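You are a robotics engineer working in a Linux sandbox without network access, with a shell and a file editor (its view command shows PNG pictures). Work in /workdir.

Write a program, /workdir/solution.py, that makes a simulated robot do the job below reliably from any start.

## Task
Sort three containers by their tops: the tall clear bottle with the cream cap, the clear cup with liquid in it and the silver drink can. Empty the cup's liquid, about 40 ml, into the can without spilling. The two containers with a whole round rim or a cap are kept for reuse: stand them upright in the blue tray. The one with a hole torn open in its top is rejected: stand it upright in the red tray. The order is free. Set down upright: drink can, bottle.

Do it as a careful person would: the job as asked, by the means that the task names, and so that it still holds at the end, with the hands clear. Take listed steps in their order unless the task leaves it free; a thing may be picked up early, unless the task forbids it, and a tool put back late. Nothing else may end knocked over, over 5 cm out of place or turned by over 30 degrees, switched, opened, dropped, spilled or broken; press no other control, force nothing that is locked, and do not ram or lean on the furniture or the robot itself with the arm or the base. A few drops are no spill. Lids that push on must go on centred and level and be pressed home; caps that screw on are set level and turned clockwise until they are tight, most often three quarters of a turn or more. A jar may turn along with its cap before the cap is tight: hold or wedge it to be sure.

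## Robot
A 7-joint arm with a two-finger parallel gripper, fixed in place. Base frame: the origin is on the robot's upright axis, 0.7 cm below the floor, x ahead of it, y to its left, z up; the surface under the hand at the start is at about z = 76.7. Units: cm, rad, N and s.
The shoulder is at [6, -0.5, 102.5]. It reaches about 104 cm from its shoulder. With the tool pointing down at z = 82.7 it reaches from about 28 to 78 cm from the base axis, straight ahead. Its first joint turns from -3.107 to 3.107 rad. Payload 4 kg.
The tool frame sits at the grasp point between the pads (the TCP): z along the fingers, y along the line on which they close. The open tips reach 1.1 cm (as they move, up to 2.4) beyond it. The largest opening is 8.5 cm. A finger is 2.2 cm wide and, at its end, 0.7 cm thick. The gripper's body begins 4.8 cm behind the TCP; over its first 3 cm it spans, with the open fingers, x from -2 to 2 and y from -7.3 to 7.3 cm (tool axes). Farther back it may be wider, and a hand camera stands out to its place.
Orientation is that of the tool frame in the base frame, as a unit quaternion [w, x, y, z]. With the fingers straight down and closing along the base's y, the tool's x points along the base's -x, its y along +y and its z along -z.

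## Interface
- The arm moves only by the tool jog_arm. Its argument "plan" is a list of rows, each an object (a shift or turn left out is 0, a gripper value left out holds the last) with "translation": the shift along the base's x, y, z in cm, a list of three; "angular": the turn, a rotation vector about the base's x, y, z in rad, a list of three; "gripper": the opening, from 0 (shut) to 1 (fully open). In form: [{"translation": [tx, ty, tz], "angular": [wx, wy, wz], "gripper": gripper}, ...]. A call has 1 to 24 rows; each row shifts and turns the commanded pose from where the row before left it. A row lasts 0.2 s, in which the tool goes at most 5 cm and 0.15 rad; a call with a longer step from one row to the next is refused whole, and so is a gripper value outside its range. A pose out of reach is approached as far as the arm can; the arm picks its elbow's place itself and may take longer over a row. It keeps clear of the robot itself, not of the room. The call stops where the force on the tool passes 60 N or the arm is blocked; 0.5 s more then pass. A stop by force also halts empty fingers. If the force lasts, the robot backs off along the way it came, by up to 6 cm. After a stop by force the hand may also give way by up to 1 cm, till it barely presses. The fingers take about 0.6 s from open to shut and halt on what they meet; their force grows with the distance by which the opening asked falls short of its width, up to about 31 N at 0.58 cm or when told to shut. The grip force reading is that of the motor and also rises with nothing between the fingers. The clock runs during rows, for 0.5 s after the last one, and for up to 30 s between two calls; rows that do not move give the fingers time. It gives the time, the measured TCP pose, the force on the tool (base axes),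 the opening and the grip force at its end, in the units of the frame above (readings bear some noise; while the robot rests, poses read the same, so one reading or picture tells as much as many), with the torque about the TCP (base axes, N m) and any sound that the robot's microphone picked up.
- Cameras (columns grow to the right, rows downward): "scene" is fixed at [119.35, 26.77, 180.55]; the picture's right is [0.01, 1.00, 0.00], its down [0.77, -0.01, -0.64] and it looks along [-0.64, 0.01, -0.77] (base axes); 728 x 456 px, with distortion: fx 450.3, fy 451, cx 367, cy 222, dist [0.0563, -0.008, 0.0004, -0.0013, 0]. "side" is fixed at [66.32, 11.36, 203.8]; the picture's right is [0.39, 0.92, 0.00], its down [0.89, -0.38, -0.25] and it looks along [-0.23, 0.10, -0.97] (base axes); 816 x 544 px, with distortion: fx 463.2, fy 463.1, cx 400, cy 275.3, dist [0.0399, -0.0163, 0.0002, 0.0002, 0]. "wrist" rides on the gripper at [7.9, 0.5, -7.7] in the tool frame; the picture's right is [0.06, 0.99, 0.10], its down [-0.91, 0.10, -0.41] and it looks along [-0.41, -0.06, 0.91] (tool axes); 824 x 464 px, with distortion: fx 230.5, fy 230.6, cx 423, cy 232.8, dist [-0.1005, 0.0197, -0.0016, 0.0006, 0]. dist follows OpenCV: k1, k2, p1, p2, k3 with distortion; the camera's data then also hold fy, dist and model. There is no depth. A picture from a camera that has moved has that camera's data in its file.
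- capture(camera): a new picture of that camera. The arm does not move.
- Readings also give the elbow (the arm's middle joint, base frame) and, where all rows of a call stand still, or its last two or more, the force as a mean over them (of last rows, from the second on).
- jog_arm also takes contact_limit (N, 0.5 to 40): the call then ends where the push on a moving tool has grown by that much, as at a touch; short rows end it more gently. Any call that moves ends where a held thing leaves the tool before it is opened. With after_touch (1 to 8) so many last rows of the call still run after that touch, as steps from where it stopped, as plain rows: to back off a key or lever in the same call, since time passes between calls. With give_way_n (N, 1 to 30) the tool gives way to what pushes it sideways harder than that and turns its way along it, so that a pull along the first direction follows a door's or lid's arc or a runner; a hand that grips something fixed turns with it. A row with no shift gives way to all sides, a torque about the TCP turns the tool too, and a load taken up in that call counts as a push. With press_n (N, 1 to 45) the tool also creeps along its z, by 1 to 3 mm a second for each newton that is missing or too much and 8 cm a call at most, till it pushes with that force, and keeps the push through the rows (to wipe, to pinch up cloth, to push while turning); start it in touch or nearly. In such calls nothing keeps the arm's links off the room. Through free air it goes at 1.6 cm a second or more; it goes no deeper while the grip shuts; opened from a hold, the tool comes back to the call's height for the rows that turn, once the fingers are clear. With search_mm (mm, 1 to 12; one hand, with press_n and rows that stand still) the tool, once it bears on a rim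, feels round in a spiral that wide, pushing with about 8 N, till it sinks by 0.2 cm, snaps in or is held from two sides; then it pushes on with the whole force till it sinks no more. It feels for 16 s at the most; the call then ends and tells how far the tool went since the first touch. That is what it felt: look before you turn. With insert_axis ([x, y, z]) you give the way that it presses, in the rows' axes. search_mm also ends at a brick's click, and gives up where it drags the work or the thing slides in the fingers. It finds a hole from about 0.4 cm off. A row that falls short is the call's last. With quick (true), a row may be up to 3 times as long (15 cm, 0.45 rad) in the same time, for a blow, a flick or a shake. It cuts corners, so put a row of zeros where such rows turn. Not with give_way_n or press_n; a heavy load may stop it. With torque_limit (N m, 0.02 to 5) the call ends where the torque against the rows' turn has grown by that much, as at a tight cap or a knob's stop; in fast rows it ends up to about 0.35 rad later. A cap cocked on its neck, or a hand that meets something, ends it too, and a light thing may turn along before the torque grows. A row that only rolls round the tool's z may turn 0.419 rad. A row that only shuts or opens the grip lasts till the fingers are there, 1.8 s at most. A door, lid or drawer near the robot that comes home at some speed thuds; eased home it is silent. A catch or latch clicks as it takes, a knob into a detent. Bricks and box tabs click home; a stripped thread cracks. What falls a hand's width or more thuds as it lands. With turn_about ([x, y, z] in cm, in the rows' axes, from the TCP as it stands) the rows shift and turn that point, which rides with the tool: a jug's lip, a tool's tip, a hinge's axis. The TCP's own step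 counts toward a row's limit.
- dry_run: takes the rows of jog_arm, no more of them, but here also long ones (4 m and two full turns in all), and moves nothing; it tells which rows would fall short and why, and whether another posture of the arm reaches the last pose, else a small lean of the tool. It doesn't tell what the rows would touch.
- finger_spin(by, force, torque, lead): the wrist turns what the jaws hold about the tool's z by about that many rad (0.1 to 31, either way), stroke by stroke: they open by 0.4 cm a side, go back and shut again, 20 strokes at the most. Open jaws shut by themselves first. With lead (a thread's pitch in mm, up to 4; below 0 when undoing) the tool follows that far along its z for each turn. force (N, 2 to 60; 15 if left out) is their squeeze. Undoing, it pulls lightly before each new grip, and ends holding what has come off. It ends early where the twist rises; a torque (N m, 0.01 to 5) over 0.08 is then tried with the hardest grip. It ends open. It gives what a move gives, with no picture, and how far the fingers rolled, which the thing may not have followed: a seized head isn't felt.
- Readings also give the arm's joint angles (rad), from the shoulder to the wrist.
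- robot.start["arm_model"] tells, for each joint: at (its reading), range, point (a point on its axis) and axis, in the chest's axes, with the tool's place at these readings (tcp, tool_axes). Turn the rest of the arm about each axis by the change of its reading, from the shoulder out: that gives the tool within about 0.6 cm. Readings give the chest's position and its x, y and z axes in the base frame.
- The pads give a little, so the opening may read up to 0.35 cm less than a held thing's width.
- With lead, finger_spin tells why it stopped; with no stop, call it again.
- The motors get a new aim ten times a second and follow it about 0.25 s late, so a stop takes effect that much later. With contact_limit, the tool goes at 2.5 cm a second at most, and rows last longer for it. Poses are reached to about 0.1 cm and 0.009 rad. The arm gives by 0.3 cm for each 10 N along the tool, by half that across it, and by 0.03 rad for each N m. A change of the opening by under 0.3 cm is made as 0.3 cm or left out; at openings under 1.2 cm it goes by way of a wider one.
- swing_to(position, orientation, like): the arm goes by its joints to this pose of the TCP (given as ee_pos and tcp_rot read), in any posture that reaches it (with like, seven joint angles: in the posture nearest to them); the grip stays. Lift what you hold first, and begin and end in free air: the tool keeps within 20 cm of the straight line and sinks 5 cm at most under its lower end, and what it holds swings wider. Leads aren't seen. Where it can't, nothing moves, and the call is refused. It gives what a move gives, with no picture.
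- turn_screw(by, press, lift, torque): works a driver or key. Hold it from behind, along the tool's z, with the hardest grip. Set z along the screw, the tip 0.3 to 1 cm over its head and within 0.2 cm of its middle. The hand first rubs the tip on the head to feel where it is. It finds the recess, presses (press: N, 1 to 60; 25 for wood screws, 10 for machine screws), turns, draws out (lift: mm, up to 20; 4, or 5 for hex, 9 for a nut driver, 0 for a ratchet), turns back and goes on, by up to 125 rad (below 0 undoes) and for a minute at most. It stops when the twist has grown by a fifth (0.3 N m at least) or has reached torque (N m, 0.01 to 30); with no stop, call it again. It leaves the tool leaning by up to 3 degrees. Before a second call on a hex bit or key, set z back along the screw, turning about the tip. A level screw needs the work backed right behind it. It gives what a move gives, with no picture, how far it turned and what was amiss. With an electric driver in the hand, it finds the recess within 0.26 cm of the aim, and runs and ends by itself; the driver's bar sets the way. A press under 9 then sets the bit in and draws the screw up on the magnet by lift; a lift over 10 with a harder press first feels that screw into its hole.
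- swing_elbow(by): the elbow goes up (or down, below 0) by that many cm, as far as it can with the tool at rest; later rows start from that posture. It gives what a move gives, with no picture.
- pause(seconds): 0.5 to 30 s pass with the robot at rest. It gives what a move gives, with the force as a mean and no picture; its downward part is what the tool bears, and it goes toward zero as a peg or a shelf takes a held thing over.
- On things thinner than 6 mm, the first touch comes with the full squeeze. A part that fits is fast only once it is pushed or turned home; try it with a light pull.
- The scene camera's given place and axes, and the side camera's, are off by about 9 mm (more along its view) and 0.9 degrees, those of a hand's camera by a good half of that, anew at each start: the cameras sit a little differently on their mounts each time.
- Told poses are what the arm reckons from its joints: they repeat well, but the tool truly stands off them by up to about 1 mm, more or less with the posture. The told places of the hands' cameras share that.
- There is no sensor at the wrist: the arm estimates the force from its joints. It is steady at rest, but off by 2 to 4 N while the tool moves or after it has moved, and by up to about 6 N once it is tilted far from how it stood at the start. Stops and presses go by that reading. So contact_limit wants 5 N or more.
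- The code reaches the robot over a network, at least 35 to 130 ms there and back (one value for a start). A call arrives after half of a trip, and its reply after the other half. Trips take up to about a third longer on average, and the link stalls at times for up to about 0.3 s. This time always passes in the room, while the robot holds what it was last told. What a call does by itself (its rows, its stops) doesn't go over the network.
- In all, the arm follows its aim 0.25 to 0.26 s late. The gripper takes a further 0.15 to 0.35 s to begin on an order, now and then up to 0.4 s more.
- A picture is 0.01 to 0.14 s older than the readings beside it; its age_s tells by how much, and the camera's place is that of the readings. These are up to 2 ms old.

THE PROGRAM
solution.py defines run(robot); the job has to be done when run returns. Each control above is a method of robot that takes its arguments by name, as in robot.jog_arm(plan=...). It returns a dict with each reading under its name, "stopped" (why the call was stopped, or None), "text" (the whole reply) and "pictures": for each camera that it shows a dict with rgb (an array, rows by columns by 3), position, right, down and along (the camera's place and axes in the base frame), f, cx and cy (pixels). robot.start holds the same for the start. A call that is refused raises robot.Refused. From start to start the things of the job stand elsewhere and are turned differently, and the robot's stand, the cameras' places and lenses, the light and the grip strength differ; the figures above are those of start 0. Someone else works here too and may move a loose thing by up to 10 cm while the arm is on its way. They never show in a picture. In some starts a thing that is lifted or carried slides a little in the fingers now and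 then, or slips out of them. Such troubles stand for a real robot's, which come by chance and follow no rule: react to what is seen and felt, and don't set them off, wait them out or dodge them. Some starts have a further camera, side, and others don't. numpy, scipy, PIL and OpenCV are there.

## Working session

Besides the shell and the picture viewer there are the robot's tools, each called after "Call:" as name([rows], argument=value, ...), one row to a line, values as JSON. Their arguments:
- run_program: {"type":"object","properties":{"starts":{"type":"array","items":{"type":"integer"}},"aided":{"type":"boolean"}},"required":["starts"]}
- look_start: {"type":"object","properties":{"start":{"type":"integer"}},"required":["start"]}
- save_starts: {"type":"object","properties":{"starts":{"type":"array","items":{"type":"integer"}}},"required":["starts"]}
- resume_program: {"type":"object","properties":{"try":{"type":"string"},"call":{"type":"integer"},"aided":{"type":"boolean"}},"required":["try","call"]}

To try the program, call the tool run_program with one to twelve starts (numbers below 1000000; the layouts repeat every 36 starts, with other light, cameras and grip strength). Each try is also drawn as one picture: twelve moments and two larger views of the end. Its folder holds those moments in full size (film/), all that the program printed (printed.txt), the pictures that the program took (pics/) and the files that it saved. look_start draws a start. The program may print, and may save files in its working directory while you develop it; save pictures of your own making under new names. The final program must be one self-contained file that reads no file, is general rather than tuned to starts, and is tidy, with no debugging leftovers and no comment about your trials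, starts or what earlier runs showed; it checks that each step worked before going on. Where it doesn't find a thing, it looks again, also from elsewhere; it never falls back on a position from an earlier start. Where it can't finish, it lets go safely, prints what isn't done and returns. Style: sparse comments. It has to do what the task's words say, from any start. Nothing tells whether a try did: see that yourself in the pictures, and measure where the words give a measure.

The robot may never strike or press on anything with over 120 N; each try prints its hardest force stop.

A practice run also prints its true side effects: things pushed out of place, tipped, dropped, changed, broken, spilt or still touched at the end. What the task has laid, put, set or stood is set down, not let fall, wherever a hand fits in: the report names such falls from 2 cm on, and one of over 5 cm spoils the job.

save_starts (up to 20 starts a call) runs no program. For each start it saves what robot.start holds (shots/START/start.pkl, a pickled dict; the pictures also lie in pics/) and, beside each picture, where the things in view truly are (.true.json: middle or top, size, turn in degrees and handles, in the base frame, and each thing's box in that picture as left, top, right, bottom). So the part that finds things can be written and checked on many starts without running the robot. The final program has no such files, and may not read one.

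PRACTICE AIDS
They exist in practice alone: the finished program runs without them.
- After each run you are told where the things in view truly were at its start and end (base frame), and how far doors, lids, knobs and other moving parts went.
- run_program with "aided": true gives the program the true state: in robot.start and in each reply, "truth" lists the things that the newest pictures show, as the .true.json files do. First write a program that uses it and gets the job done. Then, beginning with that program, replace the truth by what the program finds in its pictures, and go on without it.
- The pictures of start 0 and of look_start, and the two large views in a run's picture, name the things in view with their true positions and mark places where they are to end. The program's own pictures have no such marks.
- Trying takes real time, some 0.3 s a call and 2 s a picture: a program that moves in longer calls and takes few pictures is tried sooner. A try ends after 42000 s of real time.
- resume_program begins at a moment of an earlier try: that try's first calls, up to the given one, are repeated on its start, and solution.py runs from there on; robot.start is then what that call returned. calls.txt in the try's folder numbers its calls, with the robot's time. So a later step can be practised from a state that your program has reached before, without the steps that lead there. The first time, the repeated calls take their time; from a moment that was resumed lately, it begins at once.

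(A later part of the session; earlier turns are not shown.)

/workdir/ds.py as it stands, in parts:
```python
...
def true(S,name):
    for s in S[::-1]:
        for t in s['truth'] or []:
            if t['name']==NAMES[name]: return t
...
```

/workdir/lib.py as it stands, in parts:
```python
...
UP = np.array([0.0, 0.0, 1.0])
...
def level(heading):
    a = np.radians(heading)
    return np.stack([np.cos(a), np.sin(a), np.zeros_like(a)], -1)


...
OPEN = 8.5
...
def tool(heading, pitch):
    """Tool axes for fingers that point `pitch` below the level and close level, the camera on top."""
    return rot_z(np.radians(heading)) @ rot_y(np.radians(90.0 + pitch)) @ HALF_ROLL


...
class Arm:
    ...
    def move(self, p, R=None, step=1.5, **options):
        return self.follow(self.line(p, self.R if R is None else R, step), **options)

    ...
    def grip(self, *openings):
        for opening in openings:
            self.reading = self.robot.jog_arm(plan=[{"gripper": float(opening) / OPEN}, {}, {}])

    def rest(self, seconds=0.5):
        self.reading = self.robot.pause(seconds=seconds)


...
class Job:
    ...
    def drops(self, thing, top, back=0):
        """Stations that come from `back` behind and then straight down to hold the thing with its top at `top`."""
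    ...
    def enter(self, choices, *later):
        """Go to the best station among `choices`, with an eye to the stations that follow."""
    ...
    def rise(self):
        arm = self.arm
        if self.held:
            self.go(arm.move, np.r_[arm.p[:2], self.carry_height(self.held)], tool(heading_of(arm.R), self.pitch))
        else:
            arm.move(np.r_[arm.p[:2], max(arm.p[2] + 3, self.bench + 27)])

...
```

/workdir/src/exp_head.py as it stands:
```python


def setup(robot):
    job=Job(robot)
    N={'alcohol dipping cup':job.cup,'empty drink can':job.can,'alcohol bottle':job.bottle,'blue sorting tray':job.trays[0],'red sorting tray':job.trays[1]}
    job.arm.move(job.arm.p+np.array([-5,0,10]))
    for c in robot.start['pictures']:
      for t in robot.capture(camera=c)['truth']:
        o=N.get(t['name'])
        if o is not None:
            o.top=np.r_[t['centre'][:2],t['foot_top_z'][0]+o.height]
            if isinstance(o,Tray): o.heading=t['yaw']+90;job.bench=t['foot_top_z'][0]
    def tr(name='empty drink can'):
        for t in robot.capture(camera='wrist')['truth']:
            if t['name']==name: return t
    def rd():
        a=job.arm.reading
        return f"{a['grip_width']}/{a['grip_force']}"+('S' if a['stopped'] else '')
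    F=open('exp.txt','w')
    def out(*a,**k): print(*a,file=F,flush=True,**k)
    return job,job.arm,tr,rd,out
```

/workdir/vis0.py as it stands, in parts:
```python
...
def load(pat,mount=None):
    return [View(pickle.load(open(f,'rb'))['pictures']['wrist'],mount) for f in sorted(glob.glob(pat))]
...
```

```bash
cd /workdir && cat > src/exp3.py <<'EOF'
def run(robot):
    import os
    job,arm,tr,rd,out=setup(robot)
    cup,can=job.cup,job.can
    ck=lambda:' CRACK' if 'crack' in arm.reading['text'] else ''
    n=int(os.getcwd().split('start')[-1]);rng=np.random.default_rng(n)
    can.seat=(0,0,3);can.pitches=(58,)
    st=job.enter(job.drops(can,can.top))
    V=[(0.7,5.1),(2.9,5.1),(0.7,5.25),(2.9,5.25)]
    for k in range(80):
        if k%8==0: t=tr();can.top[:2]=t['centre'][:2]
        d,a=V[(k+n)%4]
        if a==5.25: a=(5.2,5.3)[k//4%2]
        h=rng.uniform(-15,15);e=rng.uniform(-.15,.15);f=rng.uniform(-.5,.2)
        arm.move(can.top-d*UP+e*level(st.heading+h+90)+f*level(st.heading+h),tool(st.heading+h,st.pitch),step=1.5)
        arm.grip(5.9);arm.grip(a);c=ck();out(d,round(a,1),f"{h:.0f} {e:.2f} {f:.2f}",':',rd(),c)
        can.top+=e*level(st.heading+h+90)*0.7
        arm.grip(7)
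        if c: break
    arm.grip(OPEN);job.rise()
EOF
cat lib.py src/exp_head.py src/exp3.py > solution.py
```

```text
(no output)
```

Call:
run_program(starts=[27,35,3,30,135,99], aided=true)

```text
start 27: the program ran to its end; ended at 28 s after 17 calls; force stops 0; side effects: drink can broken; picture: runs/030_start27/film.png
truly, at the start (base frame, cm): alcohol dipping cup middle [34.9, -9.6, 79.9], turned 88.0 degrees; empty drink can middle [44.8, -5.8, 84.2], turned 22.0 degrees; blue sorting tray middle [49.8, 32.3, 78.9], turned 64.0 degrees; red sorting tray middle [41.3, 64.3, 78.9], turned 86.0 degrees; alcohol bottle middle [89.5, 9.0, 86.5], turned -162.0 degrees; grey heating plate plug middle [58.2, 11.9, 80.1], turned -6.0 degrees; power strip switch middle [62.3, 11.5, 79.8], turned to -11.0 degrees (shut -11.0, open 11.0)
truly, at the end (base frame, cm): alcohol dipping cup middle [34.9, -9.6, 79.9], turned 88.0 degrees; empty drink can middle [44.9, -5.8, 84.2], turned 22.0 degrees; blue sorting tray middle [49.8, 32.3, 78.9], turned 64.0 degrees; red sorting tray middle [41.3, 64.3, 78.9], turned 86.0 degrees; alcohol bottle middle [89.5, 9.0, 86.5], turned -162.0 degrees; grey heating plate cord middle [56.0, -14.4, 77.7]; white charging lead middle [64.0, 2.3, 81.1]; grey heating plate plug middle [58.2, 11.9, 80.1], turned -6.0 degrees; white charging plug middle [63.9, -10.8, 77.3], turned 80.0 degrees; grey USB plug middle [66.0, 11.1, 84.2], turned -6.0 degrees; power strip switch middle [62.3, 11.5, 79.8], turned to -11.0 degrees (shut -11.0, open 11.0); blue test phone middle [63.2, -18.5, 77.3], turned 84.0 degrees; white phone charger middle [66.0, 11.1, 81.2], turned -6.0 degrees; yellow power strip middle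 [63.8, 11.3, 78.3], turned -6.0 degrees; brown power strip cord middle [50.9, -31.8, 77.5]; black iron plug middle [69.6, 10.7, 80.1], turned -6.0 degrees
truly, parts that move: power strip switch turns from -11 (shut) to 11 (open) degrees: -11 at the start, -11 to -11 on the way, -11 at the end

start 35: the program ran to its end; ended at 383 s after 256 calls; force stops 0; side effects: drink can broken; picture: runs/030_start35/film.png
truly, at the start (base frame, cm): alcohol dipping cup middle [33.9, -0.5, 78.4], turned 109.0 degrees; empty drink can middle [25.8, 5.3, 82.6], turned 151.0 degrees; blue sorting tray middle [39.1, 33.6, 77.3], turned -82.0 degrees; red sorting tray middle [39.1, 62.9, 77.3], turned 86.0 degrees; alcohol bottle middle [83.8, 13.3, 84.9], turned -159.0 degrees
truly, at the end (base frame, cm): alcohol dipping cup middle [33.9, -0.5, 78.4], turned 109.0 degrees; empty drink can middle [26.8, 6.1, 82.6], turned 151.0 degrees; blue sorting tray middle [39.1, 33.6, 77.3], turned -82.0 degrees; red sorting tray middle [39.1, 62.9, 77.3], turned 86.0 degrees; alcohol bottle middle [83.8, 13.3, 84.9], turned -159.0 degrees; grey heating plate plug middle [52.4, 14.6, 78.5], turned -3.0 degrees; white charging lead middle [58.7, 5.5, 79.5]; power strip switch middle [56.5, 14.4, 78.2], turned to -11.0 degrees (shut -11.0, open 11.0); grey USB plug middle [60.2, 14.2, 82.6], turned -3.0 degrees; grey heating plate cord middle [51.5, -11.8, 76.1]; white phone charger middle [60.2, 14.2, 79.6], turned -3.0 degrees; yellow power strip middle [58.0, 14.3, 76.7], turned -3.0 degrees; white charging plug middle [59.2, -7.7, 75.7], turned 84.0 degrees; black iron plug middle [63.8, 14.0, 78.5], turned -3.0 degrees
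truly, parts that move: power strip switch turns from -11 (shut) to 11 (open) degrees: -11 at the start, -11 to -11 on the way, -11 at the end

start 3: the program ran to its end; ended at 27 s after 17 calls; force stops 0; side effects: drink can broken; picture: runs/030_start3/film.png
truly, at the start (base frame, cm): alcohol dipping cup middle [41.6, 1.2, 79.2], turned 148.0 degrees; empty drink can middle [42.7, 9.9, 83.5], turned 122.0 degrees; blue sorting tray middle [41.0, 29.6, 78.2], turned 96.0 degrees; red sorting tray middle [27.9, 50.7, 78.2], turned 8.0 degrees; alcohol bottle middle [83.4, 15.2, 85.8], turned -155.0 degrees
truly, at the end (base frame, cm): alcohol dipping cup middle [41.6, 1.2, 79.2], turned 148.0 degrees; empty drink can middle [42.9, 9.9, 83.5], turned 122.0 degrees; blue sorting tray middle [41.0, 29.6, 78.2], turned 96.0 degrees; red sorting tray middle [27.9, 50.7, 78.2], turned 8.0 degrees; alcohol bottle middle [83.4, 15.2, 85.8], turned -155.0 degrees; grey heating plate plug middle [51.9, 14.3, 79.4], turned 1.0 degrees; grey USB plug middle [59.7, 14.5, 83.5], turned 1.0 degrees; power strip switch middle [56.0, 14.4, 79.1], turned to -11.0 degrees (shut -11.0, open 11.0); white charging lead middle [58.8, 5.7, 80.3]; white phone charger middle [59.7, 14.5, 80.5], turned 1.0 degrees; yellow power strip middle [57.5, 14.4, 77.6], turned 1.0 degrees; black iron plug middle [63.3, 14.5, 79.4], turned 1.0 degrees; grey heating plate cord middle [52.9, -12.1, 77.0]; white charging plug middle [60.3, -7.5, 76.6], turned 88.0 degrees; dark green phone board middle [72.1, 14.4, 77.5], turned -89.0 degrees; blue test phone middle [60.5, -15.2, 76.6], turned 91.0 degrees
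truly, parts that move: power strip switch turns from -11 (shut) to 11 (open) degrees: -11 at the start, -11 to -11 on the way, -11 at the end

start 30: the program ran to its end; ended at 494 s after 339 calls; force stops 0; side effects: none; picture: runs/030_start30/film.png
truly, at the start (base frame, cm): alcohol dipping cup middle [36.3, 5.6, 78.1], turned 69.0 degrees; empty drink can middle [33.5, 13.0, 82.3], turned -140.0 degrees; blue sorting tray middle [38.0, 50.3, 77.0], turned -123.0 degrees; red sorting tray middle [31.6, 76.4, 77.0], turned -94.0 degrees; alcohol bottle middle [87.7, 27.8, 84.6], turned -152.0 degrees
truly, at the end (base frame, cm): alcohol dipping cup middle [36.3, 5.6, 78.1], turned 69.0 degrees; empty drink can middle [34.6, 13.5, 82.3], turned -140.0 degrees; blue sorting tray middle [38.0, 50.3, 77.0], turned -123.0 degrees; red sorting tray middle [31.6, 76.4, 77.0], turned -94.0 degrees; alcohol bottle middle [87.7, 27.8, 84.6], turned -152.0 degrees; grey heating plate plug middle [56.3, 25.3, 78.2], turned 4.0 degrees; white charging lead middle [63.0, 16.8, 79.1]; power strip switch middle [60.4, 25.6, 77.9], turned to -11.0 degrees (shut -11.0, open 11.0); grey USB plug middle [64.1, 25.8, 82.3], turned 4.0 degrees; grey heating plate cord middle [58.7, -1.0, 75.8]; white phone charger middle [64.1, 25.8, 79.3], turned 4.0 degrees; yellow power strip middle [61.9, 25.7, 76.4], turned 4.0 degrees; white charging plug middle [65.8, 4.0, 75.4], turned 91.0 degrees; black iron plug middle [67.7, 26.1, 78.2], turned 4.0 degrees; blue test phone middle [66.4, -3.8, 75.4], turned 94.0 degrees
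truly, parts that move: power strip switch turns from -11 (shut) to 11 (open) degrees: -11 at the start, -11 to -11 on the way, -11 at the end

start 135: the program ran to its end; ended at 34 s after 22 calls; force stops 0; side effects: drink can broken; picture: runs/030_start135/film.png
truly, at the start (base frame, cm): alcohol dipping cup middle [34.9, -9.6, 79.9], turned 88.0 degrees; empty drink can middle [44.8, -5.8, 84.2], turned 22.0 degrees; blue sorting tray middle [49.8, 32.3, 78.9], turned 64.0 degrees; red sorting tray middle [41.3, 64.3, 78.9], turned 86.0 degrees; alcohol bottle middle [89.5, 9.0, 86.5], turned -162.0 degrees; grey heating plate plug middle [58.2, 11.9, 80.1], turned -6.0 degrees; grey USB plug middle [66.0, 11.1, 84.2], turned -6.0 degrees; white charging lead middle [64.0, 2.3, 81.1]; power strip switch middle [62.3, 11.5, 79.8], turned to -11.0 degrees (shut -11.0, open 11.0); white phone charger middle [66.0, 11.1, 81.2], turned -6.0 degrees; yellow power strip middle [63.8, 11.3, 78.3], turned -6.0 degrees; black iron plug middle [69.6, 10.7, 80.1], turned -6.0 degrees; grey heating plate cord middle [56.0, -14.4, 77.7]
truly, at the end (base frame, cm): alcohol dipping cup middle [34.9, -9.6, 79.9], turned 88.0 degrees; empty drink can middle [44.8, -5.8, 84.2], turned 22.0 degrees; blue sorting tray middle [49.8, 32.3, 78.9], turned 64.0 degrees; red sorting tray middle [41.3, 64.3, 78.9], turned 86.0 degrees; alcohol bottle middle [89.5, 9.0, 86.5], turned -162.0 degrees; grey heating plate cord middle [56.0, -14.4, 77.7]; white charging lead middle [64.0, 2.3, 81.1]; grey heating plate plug middle [58.2, 11.9, 80.1], turned -6.0 degrees; white charging plug middle [63.9, -10.8, 77.3], turned 80.0 degrees; grey USB plug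 middle [66.0, 11.1, 84.2], turned -6.0 degrees; power strip switch middle [62.3, 11.5, 79.8], turned to -11.0 degrees (shut -11.0, open 11.0); blue test phone middle [63.2, -18.5, 77.3], turned 84.0 degrees; white phone charger middle [66.0, 11.1, 81.2], turned -6.0 degrees; yellow power strip middle [63.8, 11.3, 78.3], turned -6.0 degrees; brown power strip cord middle [50.9, -31.8, 77.5]; black iron plug middle [69.6, 10.7, 80.1], turned -6.0 degrees
truly, parts that move: power strip switch turns from -11 (shut) to 11 (open) degrees: -11 at the start, -11 to -11 on the way, -11 at the end

start 99: the program ran to its end; ended at 38 s after 25 calls; force stops 0; side effects: drink can broken; picture: runs/030_start99/film.png
truly, at the start (base frame, cm): alcohol dipping cup middle [34.9, -9.6, 79.9], turned 88.0 degrees; empty drink can middle [44.8, -5.8, 84.2], turned 22.0 degrees; blue sorting tray middle [49.8, 32.3, 78.9], turned 64.0 degrees; red sorting tray middle [41.3, 64.3, 78.9], turned 86.0 degrees; alcohol bottle middle [89.5, 9.0, 86.5], turned -162.0 degrees
truly, at the end (base frame, cm): alcohol dipping cup middle [34.9, -9.6, 79.9], turned 88.0 degrees; empty drink can middle [44.7, -5.6, 84.2], turned 22.0 degrees; blue sorting tray middle [49.8, 32.3, 78.9], turned 64.0 degrees; red sorting tray middle [41.3, 64.3, 78.9], turned 86.0 degrees; alcohol bottle middle [89.5, 9.0, 86.5], turned -162.0 degrees; grey heating plate cord middle [56.0, -14.4, 77.7]; white charging lead middle [64.0, 2.3, 81.1]; grey heating plate plug middle [58.2, 11.9, 80.1], turned -6.0 degrees; white charging plug middle [63.9, -10.8, 77.3], turned 80.0 degrees; grey USB plug middle [66.0, 11.1, 84.2], turned -6.0 degrees; power strip switch middle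 [62.3, 11.5, 79.8], turned to -11.0 degrees (shut -11.0, open 11.0); blue test phone middle [63.2, -18.5, 77.3], turned 84.0 degrees; white phone charger middle [66.0, 11.1, 81.2], turned -6.0 degrees; yellow power strip middle [63.8, 11.3, 78.3], turned -6.0 degrees; brown power strip cord middle [50.9, -31.8, 77.5]; clear screw pot middle [70.5, -15.7, 78.3], turned -96.0 degrees
truly, parts that move: power strip switch turns from -11 (shut) to 11 (open) degrees: -11 at the start, -11 to -11 on the way, -11 at the end
```

```bash
cd /workdir; cat > st.py <<'EOF'
import sys,glob,collections,numpy as np
for d in sorted(glob.glob('runs/'+sys.argv[1]+'*')):
    L=[l.split() for l in open(d+'/exp.txt') if ':' in l];G=collections.defaultdict(list)
    for l in L:
        if 'CRACK' not in l: G[l[0],l[1]].append([float(x) for x in l[l.index(':')+1].rstrip('S').split('/')])
    print(d[5:],len(L),'LAST',*L[-1])
    for k,v in sorted(G.items()):
        v=np.array(v);print('   ',*k,len(v),'w',v[:,0].min(),v[:,0].max(),'F',v[:,1].min(),np.median(v[:,1]).round(1),v[:,1].max())
EOF
python3 st.py 030
```

```text
030_start135 3 LAST 2.9 5.1 12 0.00 0.11 : 5.15/0.0S CRACK
    0.7 5.1 1 w 5.31 5.31 F 11.1 11.1 11.1
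    2.9 5.2 1 w 5.36 5.36 F 8.2 8.2 8.2
030_start27 2 LAST 0.7 5.1 -5 0.13 0.05 : 5.4/2.7S CRACK
    2.9 5.2 1 w 5.4 5.4 F 3.8 3.8 3.8
030_start3 2 LAST 0.7 5.1 2 -0.12 -0.20 : 5.17/0.4S CRACK
    2.9 5.2 1 w 5.35 5.35 F 9.0 9.0 9.0
030_start30 80 LAST 2.9 5.1 -11 -0.02 0.06 : 5.17/0.1
    0.7 5.1 20 w 5.13 5.28 F 0.0 2.8 7.7
    0.7 5.2 10 w 5.21 5.32 F 0.0 0.1 4.7
    0.7 5.3 10 w 5.28 5.36 F 0.0 0.0 0.3
    2.9 5.1 20 w 5.13 5.32 F 0.0 5.8 8.3
    2.9 5.2 10 w 5.24 5.36 F 0.0 3.2 7.6
    2.9 5.3 10 w 5.28 5.36 F 0.0 0.1 1.9
030_start35 60 LAST 0.7 5.2 9 -0.05 -0.20 : 5.4/0.2S CRACK
    0.7 5.1 15 w 5.28 5.36 F 3.2 4.2 5.5
    0.7 5.2 7 w 5.28 5.4 F 0.8 2.8 4.4
    0.7 5.3 7 w 5.36 5.4 F 0.0 1.1 2.3
    2.9 5.1 15 w 5.32 5.43 F 3.6 6.0 7.4
    2.9 5.2 8 w 5.32 5.43 F 2.7 3.5 4.4
    2.9 5.3 7 w 5.36 5.43 F 0.6 1.5 3.2
030_start99 4 LAST 0.7 5.2 3 0.13 -0.33 : 5.2/0.1S CRACK
    0.7 5.1 1 w 5.28 5.28 F 8.9 8.9 8.9
    2.9 5.1 1 w 5.32 5.32 F 6.9 6.9 6.9
    2.9 5.2 1 w 5.36 5.36 F 6.2 6.2 6.2
```

```bash
cd /workdir && cat > src/exp3.py <<'EOF'
def run(robot):
    import os
    job,arm,tr,rd,out=setup(robot)
    cup,can=job.cup,job.can
    ck=lambda:' CRACK' if 'crack' in arm.reading['text'] else ''
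    n=int(os.getcwd().split('start')[-1]);rng=np.random.default_rng(n)
    can.seat=(0,0,3);can.pitches=(58,)
    st=job.enter(job.drops(can,can.top))
    V=[(5.6,5.3)]*16+[(5.5,5.2)]*16+[(5.5,5.1)]*16
    for k,(pre,a) in enumerate(V):
        if k%4==0: t=tr();can.top[:2]=t['centre'][:2]
        d=(0.7,2.9)[k%2]
        h=rng.uniform(-15,15);e=rng.uniform(-.15,.15);f=rng.uniform(-.5,.2)
        arm.move(can.top-d*UP+e*level(st.heading+h+90)+f*level(st.heading+h),tool(st.heading+h,st.pitch),step=1.5)
        arm.grip(pre);p=rd()+ck();t0=arm.reading['t'];arm.grip(a);c=ck();out(d,round(a,1),f"{h:.0f} {e:.2f} {f:.2f}",p,':',rd(),c,round(arm.reading['t']-t0,1))
        if c or 'CRACK' in p:
            for a in (5.0,4.7,4.4,4.1,3.8,3.5):
                arm.grip(a);out('   ',a,rd())
                if arm.squeeze>2: break
            break
        arm.grip(7)
    arm.grip(OPEN);job.rise()
EOF
cat lib.py src/exp_head.py src/exp3.py > solution.py
```

```text
(no output)
```

Call:
run_program(starts=[27,3,135,99], aided=true)

```text
start 27: the program ran to its end; ended at 289 s after 212 calls; force stops 0; side effects: drink can broken; picture: runs/031_start27/film.png
truly, at the start (base frame, cm): alcohol dipping cup middle [34.9, -9.6, 79.9], turned 88.0 degrees; empty drink can middle [44.8, -5.8, 84.2], turned 22.0 degrees; blue sorting tray middle [49.8, 32.3, 78.9], turned 64.0 degrees; red sorting tray middle [41.3, 64.3, 78.9], turned 86.0 degrees; alcohol bottle middle [89.5, 9.0, 86.5], turned -162.0 degrees; grey heating plate plug middle [58.2, 11.9, 80.1], turned -6.0 degrees; power strip switch middle [62.3, 11.5, 79.8], turned to -11.0 degrees (shut -11.0, open 11.0)
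truly, at the end (base frame, cm): alcohol dipping cup middle [34.9, -9.6, 79.9], turned 88.0 degrees; empty drink can middle [44.8, -5.8, 84.2], turned 22.0 degrees; blue sorting tray middle [49.8, 32.3, 78.9], turned 64.0 degrees; red sorting tray middle [41.3, 64.3, 78.9], turned 86.0 degrees; alcohol bottle middle [89.5, 9.0, 86.5], turned -162.0 degrees; grey heating plate cord middle [56.0, -14.4, 77.7]; white charging lead middle [64.0, 2.3, 81.1]; grey heating plate plug middle [58.2, 11.9, 80.1], turned -6.0 degrees; white charging plug middle [63.9, -10.8, 77.3], turned 80.0 degrees; grey USB plug middle [66.0, 11.1, 84.2], turned -6.0 degrees; power strip switch middle [62.3, 11.5, 79.8], turned to -11.0 degrees (shut -11.0, open 11.0); blue test phone middle [63.2, -18.5, 77.3], turned 84.0 degrees; white phone charger middle [66.0, 11.1, 81.2], turned -6.0 degrees; yellow power strip middle [63.8, 11.3, 78.3], turned -6.0 degrees; black iron plug middle [69.6, 10.7, 80.1], turned -6.0 degrees; brown power strip cord middle [50.9, -31.8, 77.5]
truly, parts that move: power strip switch turns from -11 (shut) to 11 (open) degrees: -11 at the start, -11 to -11 on the way, -11 at the end

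start 3: the program ran to its end; ended at 27 s after 18 calls; force stops 0; side effects: drink can broken; picture: runs/031_start3/film.png
truly, at the start (base frame, cm): alcohol dipping cup middle [41.6, 1.2, 79.2], turned 148.0 degrees; empty drink can middle [42.7, 9.9, 83.5], turned 122.0 degrees; blue sorting tray middle [41.0, 29.6, 78.2], turned 96.0 degrees; red sorting tray middle [27.9, 50.7, 78.2], turned 8.0 degrees; alcohol bottle middle [83.4, 15.2, 85.8], turned -155.0 degrees
truly, at the end (base frame, cm): alcohol dipping cup middle [41.6, 1.2, 79.2], turned 148.0 degrees; empty drink can middle [42.8, 9.9, 83.5], turned 122.0 degrees; blue sorting tray middle [41.0, 29.6, 78.2], turned 96.0 degrees; red sorting tray middle [27.9, 50.7, 78.2], turned 8.0 degrees; alcohol bottle middle [83.4, 15.2, 85.8], turned -155.0 degrees; grey heating plate plug middle [51.9, 14.3, 79.4], turned 1.0 degrees; grey USB plug middle [59.7, 14.5, 83.5], turned 1.0 degrees; power strip switch middle [56.0, 14.4, 79.1], turned to -11.0 degrees (shut -11.0, open 11.0); white charging lead middle [58.8, 5.7, 80.3]; white phone charger middle [59.7, 14.5, 80.5], turned 1.0 degrees; yellow power strip middle [57.5, 14.4, 77.6], turned 1.0 degrees; black iron plug middle [63.3, 14.5, 79.4], turned 1.0 degrees; grey heating plate cord middle [52.9, -12.1, 77.0]; white charging plug middle [60.3, -7.5, 76.6], turned 88.0 degrees; dark green phone board middle [72.1, 14.4, 77.5], turned -89.0 degrees; blue test phone middle [60.5, -15.2, 76.6], turned 91.0 degrees
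truly, parts that move: power strip switch turns from -11 (shut) to 11 (open) degrees: -11 at the start, -11 to -11 on the way, -11 at the end

start 135: the program ran to its end; ended at 33 s after 22 calls; force stops 0; side effects: drink can broken; picture: runs/031_start135/film.png
truly, at the start (base frame, cm): alcohol dipping cup middle [34.9, -9.6, 79.9], turned 88.0 degrees; empty drink can middle [44.8, -5.8, 84.2], turned 22.0 degrees; blue sorting tray middle [49.8, 32.3, 78.9], turned 64.0 degrees; red sorting tray middle [41.3, 64.3, 78.9], turned 86.0 degrees; alcohol bottle middle [89.5, 9.0, 86.5], turned -162.0 degrees; grey heating plate plug middle [58.2, 11.9, 80.1], turned -6.0 degrees; grey USB plug middle [66.0, 11.1, 84.2], turned -6.0 degrees; white charging lead middle [64.0, 2.3, 81.1]; power strip switch middle [62.3, 11.5, 79.8], turned to -11.0 degrees (shut -11.0, open 11.0); white phone charger middle [66.0, 11.1, 81.2], turned -6.0 degrees; yellow power strip middle [63.8, 11.3, 78.3], turned -6.0 degrees; black iron plug middle [69.6, 10.7, 80.1], turned -6.0 degrees; grey heating plate cord middle [56.0, -14.4, 77.7]
truly, at the end (base frame, cm): alcohol dipping cup middle [34.9, -9.6, 79.9], turned 88.0 degrees; empty drink can middle [44.8, -5.8, 84.2], turned 21.0 degrees; blue sorting tray middle [49.8, 32.3, 78.9], turned 64.0 degrees; red sorting tray middle [41.3, 64.3, 78.9], turned 86.0 degrees; alcohol bottle middle [89.5, 9.0, 86.5], turned -162.0 degrees; grey heating plate cord middle [56.0, -14.4, 77.7]; white charging lead middle [64.0, 2.3, 81.1]; grey heating plate plug middle [58.2, 11.9, 80.1], turned -6.0 degrees; white charging plug middle [63.9, -10.8, 77.3], turned 80.0 degrees; grey USB plug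 middle [66.0, 11.1, 84.2], turned -6.0 degrees; blue test phone middle [63.2, -18.5, 77.3], turned 84.0 degrees; power strip switch middle [62.3, 11.5, 79.8], turned to -11.0 degrees (shut -11.0, open 11.0); white phone charger middle [66.0, 11.1, 81.2], turned -6.0 degrees; yellow power strip middle [63.8, 11.3, 78.3], turned -6.0 degrees; brown power strip cord middle [50.9, -31.8, 77.5]; clear screw pot middle [70.5, -15.7, 78.3], turned -96.0 degrees
truly, parts that move: power strip switch turns from -11 (shut) to 11 (open) degrees: -11 at the start, -11 to -11 on the way, -11 at the end

start 99: the program ran to its end; ended at 258 s after 189 calls; force stops 0; side effects: drink can broken; picture: runs/031_start99/film.png
truly, at the start (base frame, cm): alcohol dipping cup middle [34.9, -9.6, 79.9], turned 88.0 degrees; empty drink can middle [44.8, -5.8, 84.2], turned 22.0 degrees; blue sorting tray middle [49.8, 32.3, 78.9], turned 64.0 degrees; red sorting tray middle [41.3, 64.3, 78.9], turned 86.0 degrees; alcohol bottle middle [89.5, 9.0, 86.5], turned -162.0 degrees
truly, at the end (base frame, cm): alcohol dipping cup middle [34.9, -9.6, 79.9], turned 88.0 degrees; empty drink can middle [45.1, -5.0, 84.2], turned 19.0 degrees; blue sorting tray middle [49.8, 32.3, 78.9], turned 64.0 degrees; red sorting tray middle [41.3, 64.3, 78.9], turned 86.0 degrees; alcohol bottle middle [89.5, 9.0, 86.5], turned -162.0 degrees; grey heating plate cord middle [56.0, -14.4, 77.7]; white charging lead middle [64.0, 2.3, 81.1]; grey heating plate plug middle [58.2, 11.9, 80.1], turned -6.0 degrees; white charging plug middle [63.9, -10.8, 77.3], turned 80.0 degrees; grey USB plug middle [66.0, 11.1, 84.2], turned -6.0 degrees; power strip switch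 middle [62.3, 11.5, 79.8], turned to -11.0 degrees (shut -11.0, open 11.0); white phone charger middle [66.0, 11.1, 81.2], turned -6.0 degrees; blue test phone middle [63.2, -18.5, 77.3], turned 84.0 degrees; yellow power strip middle [63.8, 11.3, 78.3], turned -6.0 degrees; black iron plug middle [69.6, 10.7, 80.1], turned -6.0 degrees; brown power strip cord middle [50.9, -31.8, 77.5]
truly, parts that move: power strip switch turns from -11 (shut) to 11 (open) degrees: -11 at the start, -11 to -11 on the way, -11 at the end
```

```bash
cd /workdir; python3 st.py 031; grep -h '^   ' runs/031*/exp.txt
```

```text
031_start135 2 LAST 2.9 5.3 15 -0.08 -0.37 5.63/0.1 : 5.31/0.1S CRACK 1.9
    0.7 5.3 1 w 5.36 5.36 F 1.4 1.4 1.4
031_start27 48 LAST 2.9 5.1 10 0.14 0.18 5.48/0.0 : 5.08/0.0 1.1
    0.7 5.1 8 w 5.08 5.16 F 0.0 0.0 0.1
    0.7 5.2 8 w 5.24 5.24 F 0.0 0.0 0.2
    0.7 5.3 8 w 5.36 5.36 F 0.0 0.0 1.8
    2.9 5.1 8 w 5.08 5.16 F 0.0 0.0 0.1
    2.9 5.2 8 w 5.24 5.24 F 0.0 0.0 0.1
    2.9 5.3 8 w 5.16 5.4 F 0.0 0.1 23.1
031_start3 2 LAST 2.9 5.3 2 -0.12 -0.20 5.67/0.0 : 6.28/1.9S CRACK 1.8
    0.7 5.3 1 w 5.35 5.35 F 1.6 1.6 1.6
031_start99 42 LAST 2.9 5.1 8 0.01 -0.27 5.55/0.1 : 5.16/0.1S CRACK 2.1
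    0.7 5.1 5 w 5.08 5.16 F 0.0 0.2 1.7
    0.7 5.2 8 w 5.28 5.32 F 0.5 4.0 7.2
    0.7 5.3 8 w 5.32 5.4 F 0.6 1.6 2.9
    2.9 5.1 4 w 5.16 5.2 F 0.0 1.0 4.7
    2.9 5.2 8 w 5.2 5.36 F 1.8 6.6 8.6
    2.9 5.3 8 w 5.36 5.45 F 2.3 5.0 6.7
    5.0 5.04/0.0
    4.7 4.72/0.2
    4.4 4.51/0.1S
    4.1 4.13/0.1
    3.8 3.76/61.2
    5.0 5.0/0.1
    4.7 4.87/11.8
    5.0 5.16/0.1
    4.7 4.76/0.1
    4.4 4.52/2.9
```

```bash
cd /workdir && head -12 runs/031_start27/exp.txt; tail -12 runs/031_start99/exp.txt
```

```text
0.7 5.3 6 -0.06 -0.42 5.64/0.1 : 5.36/1.5  1.1
2.9 5.3 -5 0.13 0.05 5.68/0.0 : 5.4/0.6  1.1
0.7 5.3 -15 -0.09 -0.29 5.6/0.1 : 5.36/1.8  1.1
2.9 5.3 13 -0.03 -0.37 5.64/0.1 : 5.16/23.1  1.1
0.7 5.3 11 0.12 -0.29 5.64/0.0 : 5.36/0.0  1.2
2.9 5.3 -4 0.08 -0.31 5.64/0.1 : 5.36/0.0  1.2
0.7 5.3 9 -0.01 -0.05 5.64/0.0 : 5.36/0.0  1.2
2.9 5.3 12 -0.14 -0.26 5.64/0.0 : 5.36/0.1  1.2
0.7 5.3 8 0.03 -0.42 5.64/0.0 : 5.36/0.0  1.2
2.9 5.3 12 0.14 -0.49 5.64/0.1 : 5.36/0.0  1.2
0.7 5.3 -2 -0.05 0.13 5.64/0.0 : 5.36/0.0  1.1
2.9 5.3 -14 0.11 -0.34 5.64/0.0 : 5.36/0.1  1.1
2.9 5.1 -4 -0.06 -0.05 5.52/0.1 : 5.16/0.7  1.5
0.7 5.1 -7 -0.12 -0.14 5.55/0.1 : 5.16/0.2  1.4
2.9 5.1 -7 -0.00 -0.26 5.55/0.1 : 5.16/0.0  1.6
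0.7 5.1 8 -0.07 0.01 5.55/0.1 : 5.16/1.3  1.8
2.9 5.1 -12 0.08 0.20 5.55/0.0 : 5.2/1.3  1.5
0.7 5.1 -7 0.15 -0.06 5.48/0.1 : 5.08/0.0  1.1
2.9 5.1 2 -0.07 -0.03 5.48/0.1 : 5.2/4.7  1.1
0.7 5.1 -2 0.03 -0.16 5.55/0.1 : 5.16/0.0  1.4
2.9 5.1 8 0.01 -0.27 5.55/0.1 : 5.16/0.1S  CRACK 2.1
    5.0 5.16/0.1
    4.7 4.76/0.1
    4.4 4.52/2.9
```

```bash
cd /workdir && python3 - <<'EOF'
import glob,json,collections
c=collections.Counter()
for f in glob.glob('shots/*/**/*.true.json',recursive=True):
    d=json.load(open(f))
    for t in (d if isinstance(d,list) else d.get('things',[])):
        if t['name']=='empty drink can': c[tuple(t['size'])]+=1
print(c)
EOF
cat > src/exp3.py <<'EOF'
def run(robot):
    import os
    job,arm,tr,rd,out=setup(robot)
    cup,can=job.cup,job.can
    ck=lambda:' CRACK' if 'crack' in arm.reading['text'] else ''
    n=int(os.getcwd().split('start')[-1]);rng=np.random.default_rng(n+1000)
    can.seat=(0,0,3);can.pitches=(58,)
    st=job.enter(job.drops(can,can.top))
    for k in range(10):
        t=tr();can.top[:2]=t['centre'][:2]
        d,a=2.2,5.0
        h=rng.uniform(-30,30);e=rng.uniform(-.15,.15);f=rng.uniform(-.5,.2)
        arm.move(can.top-d*UP+e*level(st.heading+h+90)+f*level(st.heading+h),tool(st.heading+h,st.pitch),step=1.5)
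        arm.grip(5.9);t0=arm.reading['t'];arm.grip(a);c=ck();out(f"{h:.0f},{e:.2f}",rd(),c,end='>')
        arm.move(arm.p+1*UP,step=.4);c+=ck();arm.rest(2);c+=ck();out(rd(),c,end=' | ')
        arm.move(arm.p-1*UP,step=.4);c+=ck()
        arm.grip(6);arm.grip(OPEN)
        if c: break
    out();job.rise()
EOF
cat lib.py src/exp_head.py src/exp3.py > solution.py
```

```text
Counter({(5.8, 5.7, 14.6): 120})
```

Call:
run_program(starts=[27,3,135,99,35,30,2,4], aided=true)

```text
start 27: the program ran to its end; ended at 148 s after 97 calls; force stops 0; side effects: none; picture: runs/032_start27/film.png
truly, at the start (base frame, cm): alcohol dipping cup middle [34.9, -9.6, 79.9], turned 88.0 degrees; empty drink can middle [44.8, -5.8, 84.2], turned 22.0 degrees; blue sorting tray middle [49.8, 32.3, 78.9], turned 64.0 degrees; red sorting tray middle [41.3, 64.3, 78.9], turned 86.0 degrees; alcohol bottle middle [89.5, 9.0, 86.5], turned -162.0 degrees; grey heating plate plug middle [58.2, 11.9, 80.1], turned -6.0 degrees; power strip switch middle [62.3, 11.5, 79.8], turned to -11.0 degrees (shut -11.0, open 11.0)
truly, at the end (base frame, cm): alcohol dipping cup middle [34.9, -9.6, 79.9], turned 88.0 degrees; empty drink can middle [45.2, -5.5, 84.2], turned 22.0 degrees; blue sorting tray middle [49.8, 32.3, 78.9], turned 64.0 degrees; red sorting tray middle [41.3, 64.3, 78.9], turned 86.0 degrees; alcohol bottle middle [89.5, 9.0, 86.5], turned -162.0 degrees; grey heating plate cord middle [56.0, -14.4, 77.7]; white charging lead middle [64.0, 2.3, 81.1]; grey heating plate plug middle [58.2, 11.9, 80.1], turned -6.0 degrees; white charging plug middle [63.9, -10.8, 77.3], turned 80.0 degrees; grey USB plug middle [66.0, 11.1, 84.2], turned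 -6.0 degrees; power strip switch middle [62.3, 11.5, 79.8], turned to -11.0 degrees (shut -11.0, open 11.0); white phone charger middle [66.0, 11.1, 81.2], turned -6.0 degrees; blue test phone middle [63.2, -18.5, 77.3], turned 84.0 degrees; yellow power strip middle [63.8, 11.3, 78.3], turned -6.0 degrees; black iron plug middle [69.6, 10.7, 80.1], turned -6.0 degrees; clear screw pot middle [70.5, -15.7, 78.3], turned -96.0 degrees
truly, parts that move: power strip switch turns from -11 (shut) to 11 (open) degrees: -11 at the start, -11 to -11 on the way, -11 at the end

start 3: the program ran to its end; ended at 95 s after 61 calls; force stops 0; side effects: drink can broken; picture: runs/032_start3/film.png
truly, at the start (base frame, cm): alcohol dipping cup middle [41.6, 1.2, 79.2], turned 148.0 degrees; empty drink can middle [42.7, 9.9, 83.5], turned 122.0 degrees; blue sorting tray middle [41.0, 29.6, 78.2], turned 96.0 degrees; red sorting tray middle [27.9, 50.7, 78.2], turned 8.0 degrees; alcohol bottle middle [83.4, 15.2, 85.8], turned -155.0 degrees
truly, at the end (base frame, cm): alcohol dipping cup middle [41.6, 1.2, 79.2], turned 148.0 degrees; empty drink can middle [42.8, 9.9, 83.5], turned 121.0 degrees; blue sorting tray middle [41.0, 29.6, 78.2], turned 96.0 degrees; red sorting tray middle [27.9, 50.7, 78.2], turned 8.0 degrees; alcohol bottle middle [83.4, 15.2, 85.8], turned -155.0 degrees; grey heating plate plug middle [51.9, 14.3, 79.4], turned 1.0 degrees; grey USB plug middle [59.7, 14.5, 83.5], turned 1.0 degrees; power strip switch middle [56.0, 14.4, 79.1], turned to -11.0 degrees (shut -11.0, open 11.0); white charging lead middle [58.8, 5.7, 80.3]; white phone charger middle [59.7, 14.5, 80.5], turned 1.0 degrees; yellow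 power strip middle [57.5, 14.4, 77.6], turned 1.0 degrees; black iron plug middle [63.3, 14.5, 79.4], turned 1.0 degrees; grey heating plate cord middle [52.9, -12.1, 77.0]; white charging plug middle [60.3, -7.5, 76.6], turned 88.0 degrees; dark green phone board middle [72.1, 14.4, 77.5], turned -89.0 degrees; blue test phone middle [60.5, -15.2, 76.6], turned 91.0 degrees
truly, parts that move: power strip switch turns from -11 (shut) to 11 (open) degrees: -11 at the start, -11 to -11 on the way, -11 at the end

start 135: the program ran to its end; ended at 68 s after 44 calls; force stops 0; side effects: drink can broken; picture: runs/032_start135/film.png
truly, at the start (base frame, cm): alcohol dipping cup middle [34.9, -9.6, 79.9], turned 88.0 degrees; empty drink can middle [44.8, -5.8, 84.2], turned 22.0 degrees; blue sorting tray middle [49.8, 32.3, 78.9], turned 64.0 degrees; red sorting tray middle [41.3, 64.3, 78.9], turned 86.0 degrees; alcohol bottle middle [89.5, 9.0, 86.5], turned -162.0 degrees; grey heating plate plug middle [58.2, 11.9, 80.1], turned -6.0 degrees; grey USB plug middle [66.0, 11.1, 84.2], turned -6.0 degrees; white charging lead middle [64.0, 2.3, 81.1]; power strip switch middle [62.3, 11.5, 79.8], turned to -11.0 degrees (shut -11.0, open 11.0); white phone charger middle [66.0, 11.1, 81.2], turned -6.0 degrees; yellow power strip middle [63.8, 11.3, 78.3], turned -6.0 degrees; black iron plug middle [69.6, 10.7, 80.1], turned -6.0 degrees; grey heating plate cord middle [56.0, -14.4, 77.7]
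truly, at the end (base frame, cm): alcohol dipping cup middle [34.9, -9.6, 79.9], turned 88.0 degrees; empty drink can middle [44.8, -5.7, 84.2], turned 22.0 degrees; blue sorting tray middle [49.8, 32.3, 78.9], turned 64.0 degrees; red sorting tray middle [41.3, 64.3, 78.9], turned 86.0 degrees; alcohol bottle middle [89.5, 9.0, 86.5], turned -162.0 degrees; grey heating plate cord middle [56.0, -14.4, 77.7]; white charging lead middle [64.0, 2.3, 81.1]; grey heating plate plug middle [58.2, 11.9, 80.1], turned -6.0 degrees; white charging plug middle [63.9, -10.8, 77.3], turned 80.0 degrees; grey USB plug middle [66.0, 11.1, 84.2], turned -6.0 degrees; power strip switch middle [62.3, 11.5, 79.8], turned to -11.0 degrees (shut -11.0, open 11.0); blue test phone middle [63.2, -18.5, 77.3], turned 84.0 degrees; white phone charger middle [66.0, 11.1, 81.2], turned -6.0 degrees; yellow power strip middle [63.8, 11.3, 78.3], turned -6.0 degrees; brown power strip cord middle [50.9, -31.8, 77.5]; black iron plug middle [69.6, 10.7, 80.1], turned -6.0 degrees
truly, parts that move: power strip switch turns from -11 (shut) to 11 (open) degrees: -11 at the start, -11 to -11 on the way, -11 at the end

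start 99: the program ran to its end; ended at 149 s after 97 calls; force stops 0; side effects: none; picture: runs/032_start99/film.png
truly, at the start (base frame, cm): alcohol dipping cup middle [34.9, -9.6, 79.9], turned 88.0 degrees; empty drink can middle [44.8, -5.8, 84.2], turned 22.0 degrees; blue sorting tray middle [49.8, 32.3, 78.9], turned 64.0 degrees; red sorting tray middle [41.3, 64.3, 78.9], turned 86.0 degrees; alcohol bottle middle [89.5, 9.0, 86.5], turned -162.0 degrees
truly, at the end (base frame, cm): alcohol dipping cup middle [34.9, -9.6, 79.9], turned 88.0 degrees; empty drink can middle [44.9, -5.4, 84.2], turned 24.0 degrees; blue sorting tray middle [49.8, 32.3, 78.9], turned 64.0 degrees; red sorting tray middle [41.3, 64.3, 78.9], turned 86.0 degrees; alcohol bottle middle [89.5, 9.0, 86.5], turned -162.0 degrees; grey heating plate cord middle [56.0, -14.4, 77.7]; white charging lead middle [64.0, 2.3, 81.1]; grey heating plate plug middle [58.2, 11.9, 80.1], turned -6.0 degrees; white charging plug middle [63.9, -10.8, 77.3], turned 80.0 degrees; grey USB plug middle [66.0, 11.1, 84.2], turned -6.0 degrees; power strip switch middle [62.3, 11.5, 79.8], turned to -11.0 degrees (shut -11.0, open 11.0); blue test phone middle [63.2, -18.5, 77.3], turned 84.0 degrees; white phone charger middle [66.0, 11.1, 81.2], turned -6.0 degrees; yellow power strip middle [63.8, 11.3, 78.3], turned -6.0 degrees; black iron plug middle [69.6, 10.7, 80.1], turned -6.0 degrees; brown power strip cord middle [50.9, -31.8, 77.5]
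truly, parts that move: power strip switch turns from -11 (shut) to 11 (open) degrees: -11 at the start, -11 to -11 on the way, -11 at the end

start 35: the program ran to its end; ended at 150 s after 97 calls; force stops 0; side effects: none; picture: runs/032_start35/film.png
truly, at the start (base frame, cm): alcohol dipping cup middle [33.9, -0.5, 78.4], turned 109.0 degrees; empty drink can middle [25.8, 5.3, 82.6], turned 151.0 degrees; blue sorting tray middle [39.1, 33.6, 77.3], turned -82.0 degrees; red sorting tray middle [39.1, 62.9, 77.3], turned 86.0 degrees; alcohol bottle middle [83.8, 13.3, 84.9], turned -159.0 degrees
truly, at the end (base frame, cm): alcohol dipping cup middle [33.9, -0.5, 78.4], turned 109.0 degrees; empty drink can middle [25.6, 5.2, 82.6], turned 151.0 degrees; blue sorting tray middle [39.1, 33.6, 77.3], turned -82.0 degrees; red sorting tray middle [39.1, 62.9, 77.3], turned 86.0 degrees; alcohol bottle middle [83.8, 13.3, 84.9], turned -159.0 degrees; grey heating plate plug middle [52.4, 14.6, 78.5], turned -3.0 degrees; white charging lead middle [58.7, 5.5, 79.5]; power strip switch middle [56.5, 14.4, 78.2], turned to -11.0 degrees (shut -11.0, open 11.0); grey heating plate cord middle [51.5, -11.8, 76.1]; grey USB plug middle [60.2, 14.2, 82.6], turned -3.0 degrees; white phone charger middle [60.2, 14.2, 79.6], turned -3.0 degrees; yellow power strip middle [58.0, 14.3, 76.7], turned -3.0 degrees; white charging plug middle [59.2, -7.7, 75.7], turned 84.0 degrees
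truly, parts that move: power strip switch turns from -11 (shut) to 11 (open) degrees: -11 at the start, -11 to -11 on the way, -11 at the end

start 30: the program ran to its end; ended at 143 s after 98 calls; force stops 0; side effects: none; picture: runs/032_start30/film.png
truly, at the start (base frame, cm): alcohol dipping cup middle [36.3, 5.6, 78.1], turned 69.0 degrees; empty drink can middle [33.5, 13.0, 82.3], turned -140.0 degrees; blue sorting tray middle [38.0, 50.3, 77.0], turned -123.0 degrees; red sorting tray middle [31.6, 76.4, 77.0], turned -94.0 degrees; alcohol bottle middle [87.7, 27.8, 84.6], turned -152.0 degrees
truly, at the end (base frame, cm): alcohol dipping cup middle [36.3, 5.6, 78.1], turned 69.0 degrees; empty drink can middle [34.4, 13.4, 82.3], turned -141.0 degrees; blue sorting tray middle [38.0, 50.3, 77.0], turned -123.0 degrees; red sorting tray middle [31.6, 76.4, 77.0], turned -94.0 degrees; alcohol bottle middle [87.7, 27.8, 84.6], turned -152.0 degrees; grey heating plate plug middle [56.3, 25.3, 78.2], turned 4.0 degrees; white charging lead middle [63.0, 16.8, 79.1]; power strip switch middle [60.4, 25.6, 77.9], turned to -11.0 degrees (shut -11.0, open 11.0); grey USB plug middle [64.1, 25.8, 82.3], turned 4.0 degrees; grey heating plate cord middle [58.7, -1.0, 75.8]; white phone charger middle [64.1, 25.8, 79.3], turned 4.0 degrees; yellow power strip middle [61.9, 25.7, 76.4], turned 4.0 degrees; white charging plug middle [65.8, 4.0, 75.4], turned 91.0 degrees; black iron plug middle [67.7, 26.1, 78.2], turned 4.0 degrees
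truly, parts that move: power strip switch turns from -11 (shut) to 11 (open) degrees: -11 at the start, -11 to -11 on the way, -11 at the end

start 2: the program ran to its end; ended at 90 s after 61 calls; force stops 0; side effects: drink can broken; picture: runs/032_start2/film.png
truly, at the start (base frame, cm): alcohol dipping cup middle [34.5, -13.5, 79.9], turned 73.0 degrees; empty drink can middle [36.3, 7.8, 84.2], turned 103.0 degrees; blue sorting tray middle [37.8, 21.2, 78.9], turned -103.0 degrees; red sorting tray middle [41.6, 43.7, 78.9], turned 5.0 degrees; alcohol bottle middle [85.5, 8.7, 86.5], turned -162.0 degrees; grey heating plate plug middle [54.2, 11.7, 80.0], turned -6.0 degrees; grey USB plug middle [62.0, 10.9, 84.1], turned -6.0 degrees; white charging lead middle [60.0, 2.3, 81.0]
truly, at the end (base frame, cm): alcohol dipping cup middle [34.5, -13.5, 79.9], turned 73.0 degrees; empty drink can middle [36.6, 7.8, 84.2], turned 103.0 degrees; blue sorting tray middle [37.8, 21.2, 78.9], turned -103.0 degrees; red sorting tray middle [41.6, 43.7, 78.9], turned 5.0 degrees; alcohol bottle middle [85.5, 8.7, 86.5], turned -162.0 degrees; grey heating plate plug middle [54.2, 11.7, 80.0], turned -6.0 degrees; grey USB plug middle [62.0, 10.9, 84.1], turned -6.0 degrees; power strip switch middle [58.3, 11.2, 79.8], turned to -11.0 degrees (shut -11.0, open 11.0); white charging lead middle [60.0, 2.3, 81.0]; white phone charger middle [62.0, 10.9, 81.1], turned -6.0 degrees; yellow power strip middle [59.8, 11.1, 78.3], turned -6.0 degrees; black iron plug middle [65.5, 10.5, 80.0], turned -6.0 degrees; grey heating plate cord middle [51.9, -14.6, 77.6]; white charging plug middle [59.8, -11.0, 77.3], turned 81.0 degrees; blue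 test phone middle [59.0, -18.7, 77.3], turned 84.0 degrees
truly, parts that move: power strip switch turns from -11 (shut) to 11 (open) degrees: -11 at the start, -11 to -11 on the way, -11 at the end

start 4: the program ran to its end; ended at 96 s after 61 calls; force stops 0; side effects: drink can broken; picture: runs/032_start4/film.png
truly, at the start (base frame, cm): alcohol dipping cup middle [40.0, -6.8, 79.2], turned -45.0 degrees; empty drink can middle [32.6, 13.2, 83.4], turned -148.0 degrees; blue sorting tray middle [46.7, 29.8, 78.1], turned 95.0 degrees; red sorting tray middle [37.4, 56.7, 78.1], turned -125.0 degrees; alcohol bottle middle [85.7, 18.6, 85.7], turned -155.0 degrees
truly, at the end (base frame, cm): alcohol dipping cup middle [40.0, -6.8, 79.2], turned -45.0 degrees; empty drink can middle [32.6, 13.2, 83.4], turned -147.0 degrees; blue sorting tray middle [46.7, 29.8, 78.1], turned 95.0 degrees; red sorting tray middle [37.4, 56.7, 78.1], turned -125.0 degrees; alcohol bottle middle [85.7, 18.6, 85.7], turned -155.0 degrees; grey heating plate plug middle [54.3, 18.1, 79.3], turned 1.0 degrees; power strip switch middle [58.4, 18.1, 79.0], turned to -11.0 degrees (shut -11.0, open 11.0); grey USB plug middle [62.1, 18.1, 83.4], turned 1.0 degrees; white charging lead middle [61.0, 9.3, 80.3]; white phone charger middle [62.1, 18.1, 80.4], turned 1.0 degrees; yellow power strip middle [59.9, 18.1, 77.5], turned 1.0 degrees; black iron plug middle [65.7, 18.2, 79.3], turned 1.0 degrees; grey heating plate cord middle [55.0, -8.3, 76.9]; white charging plug middle [62.4, -3.8, 76.5], turned 88.0 degrees
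truly, parts that move: power strip switch turns from -11 (shut) to 11 (open) degrees: -11 at the start, -11 to -11 on the way, -11 at the end
```

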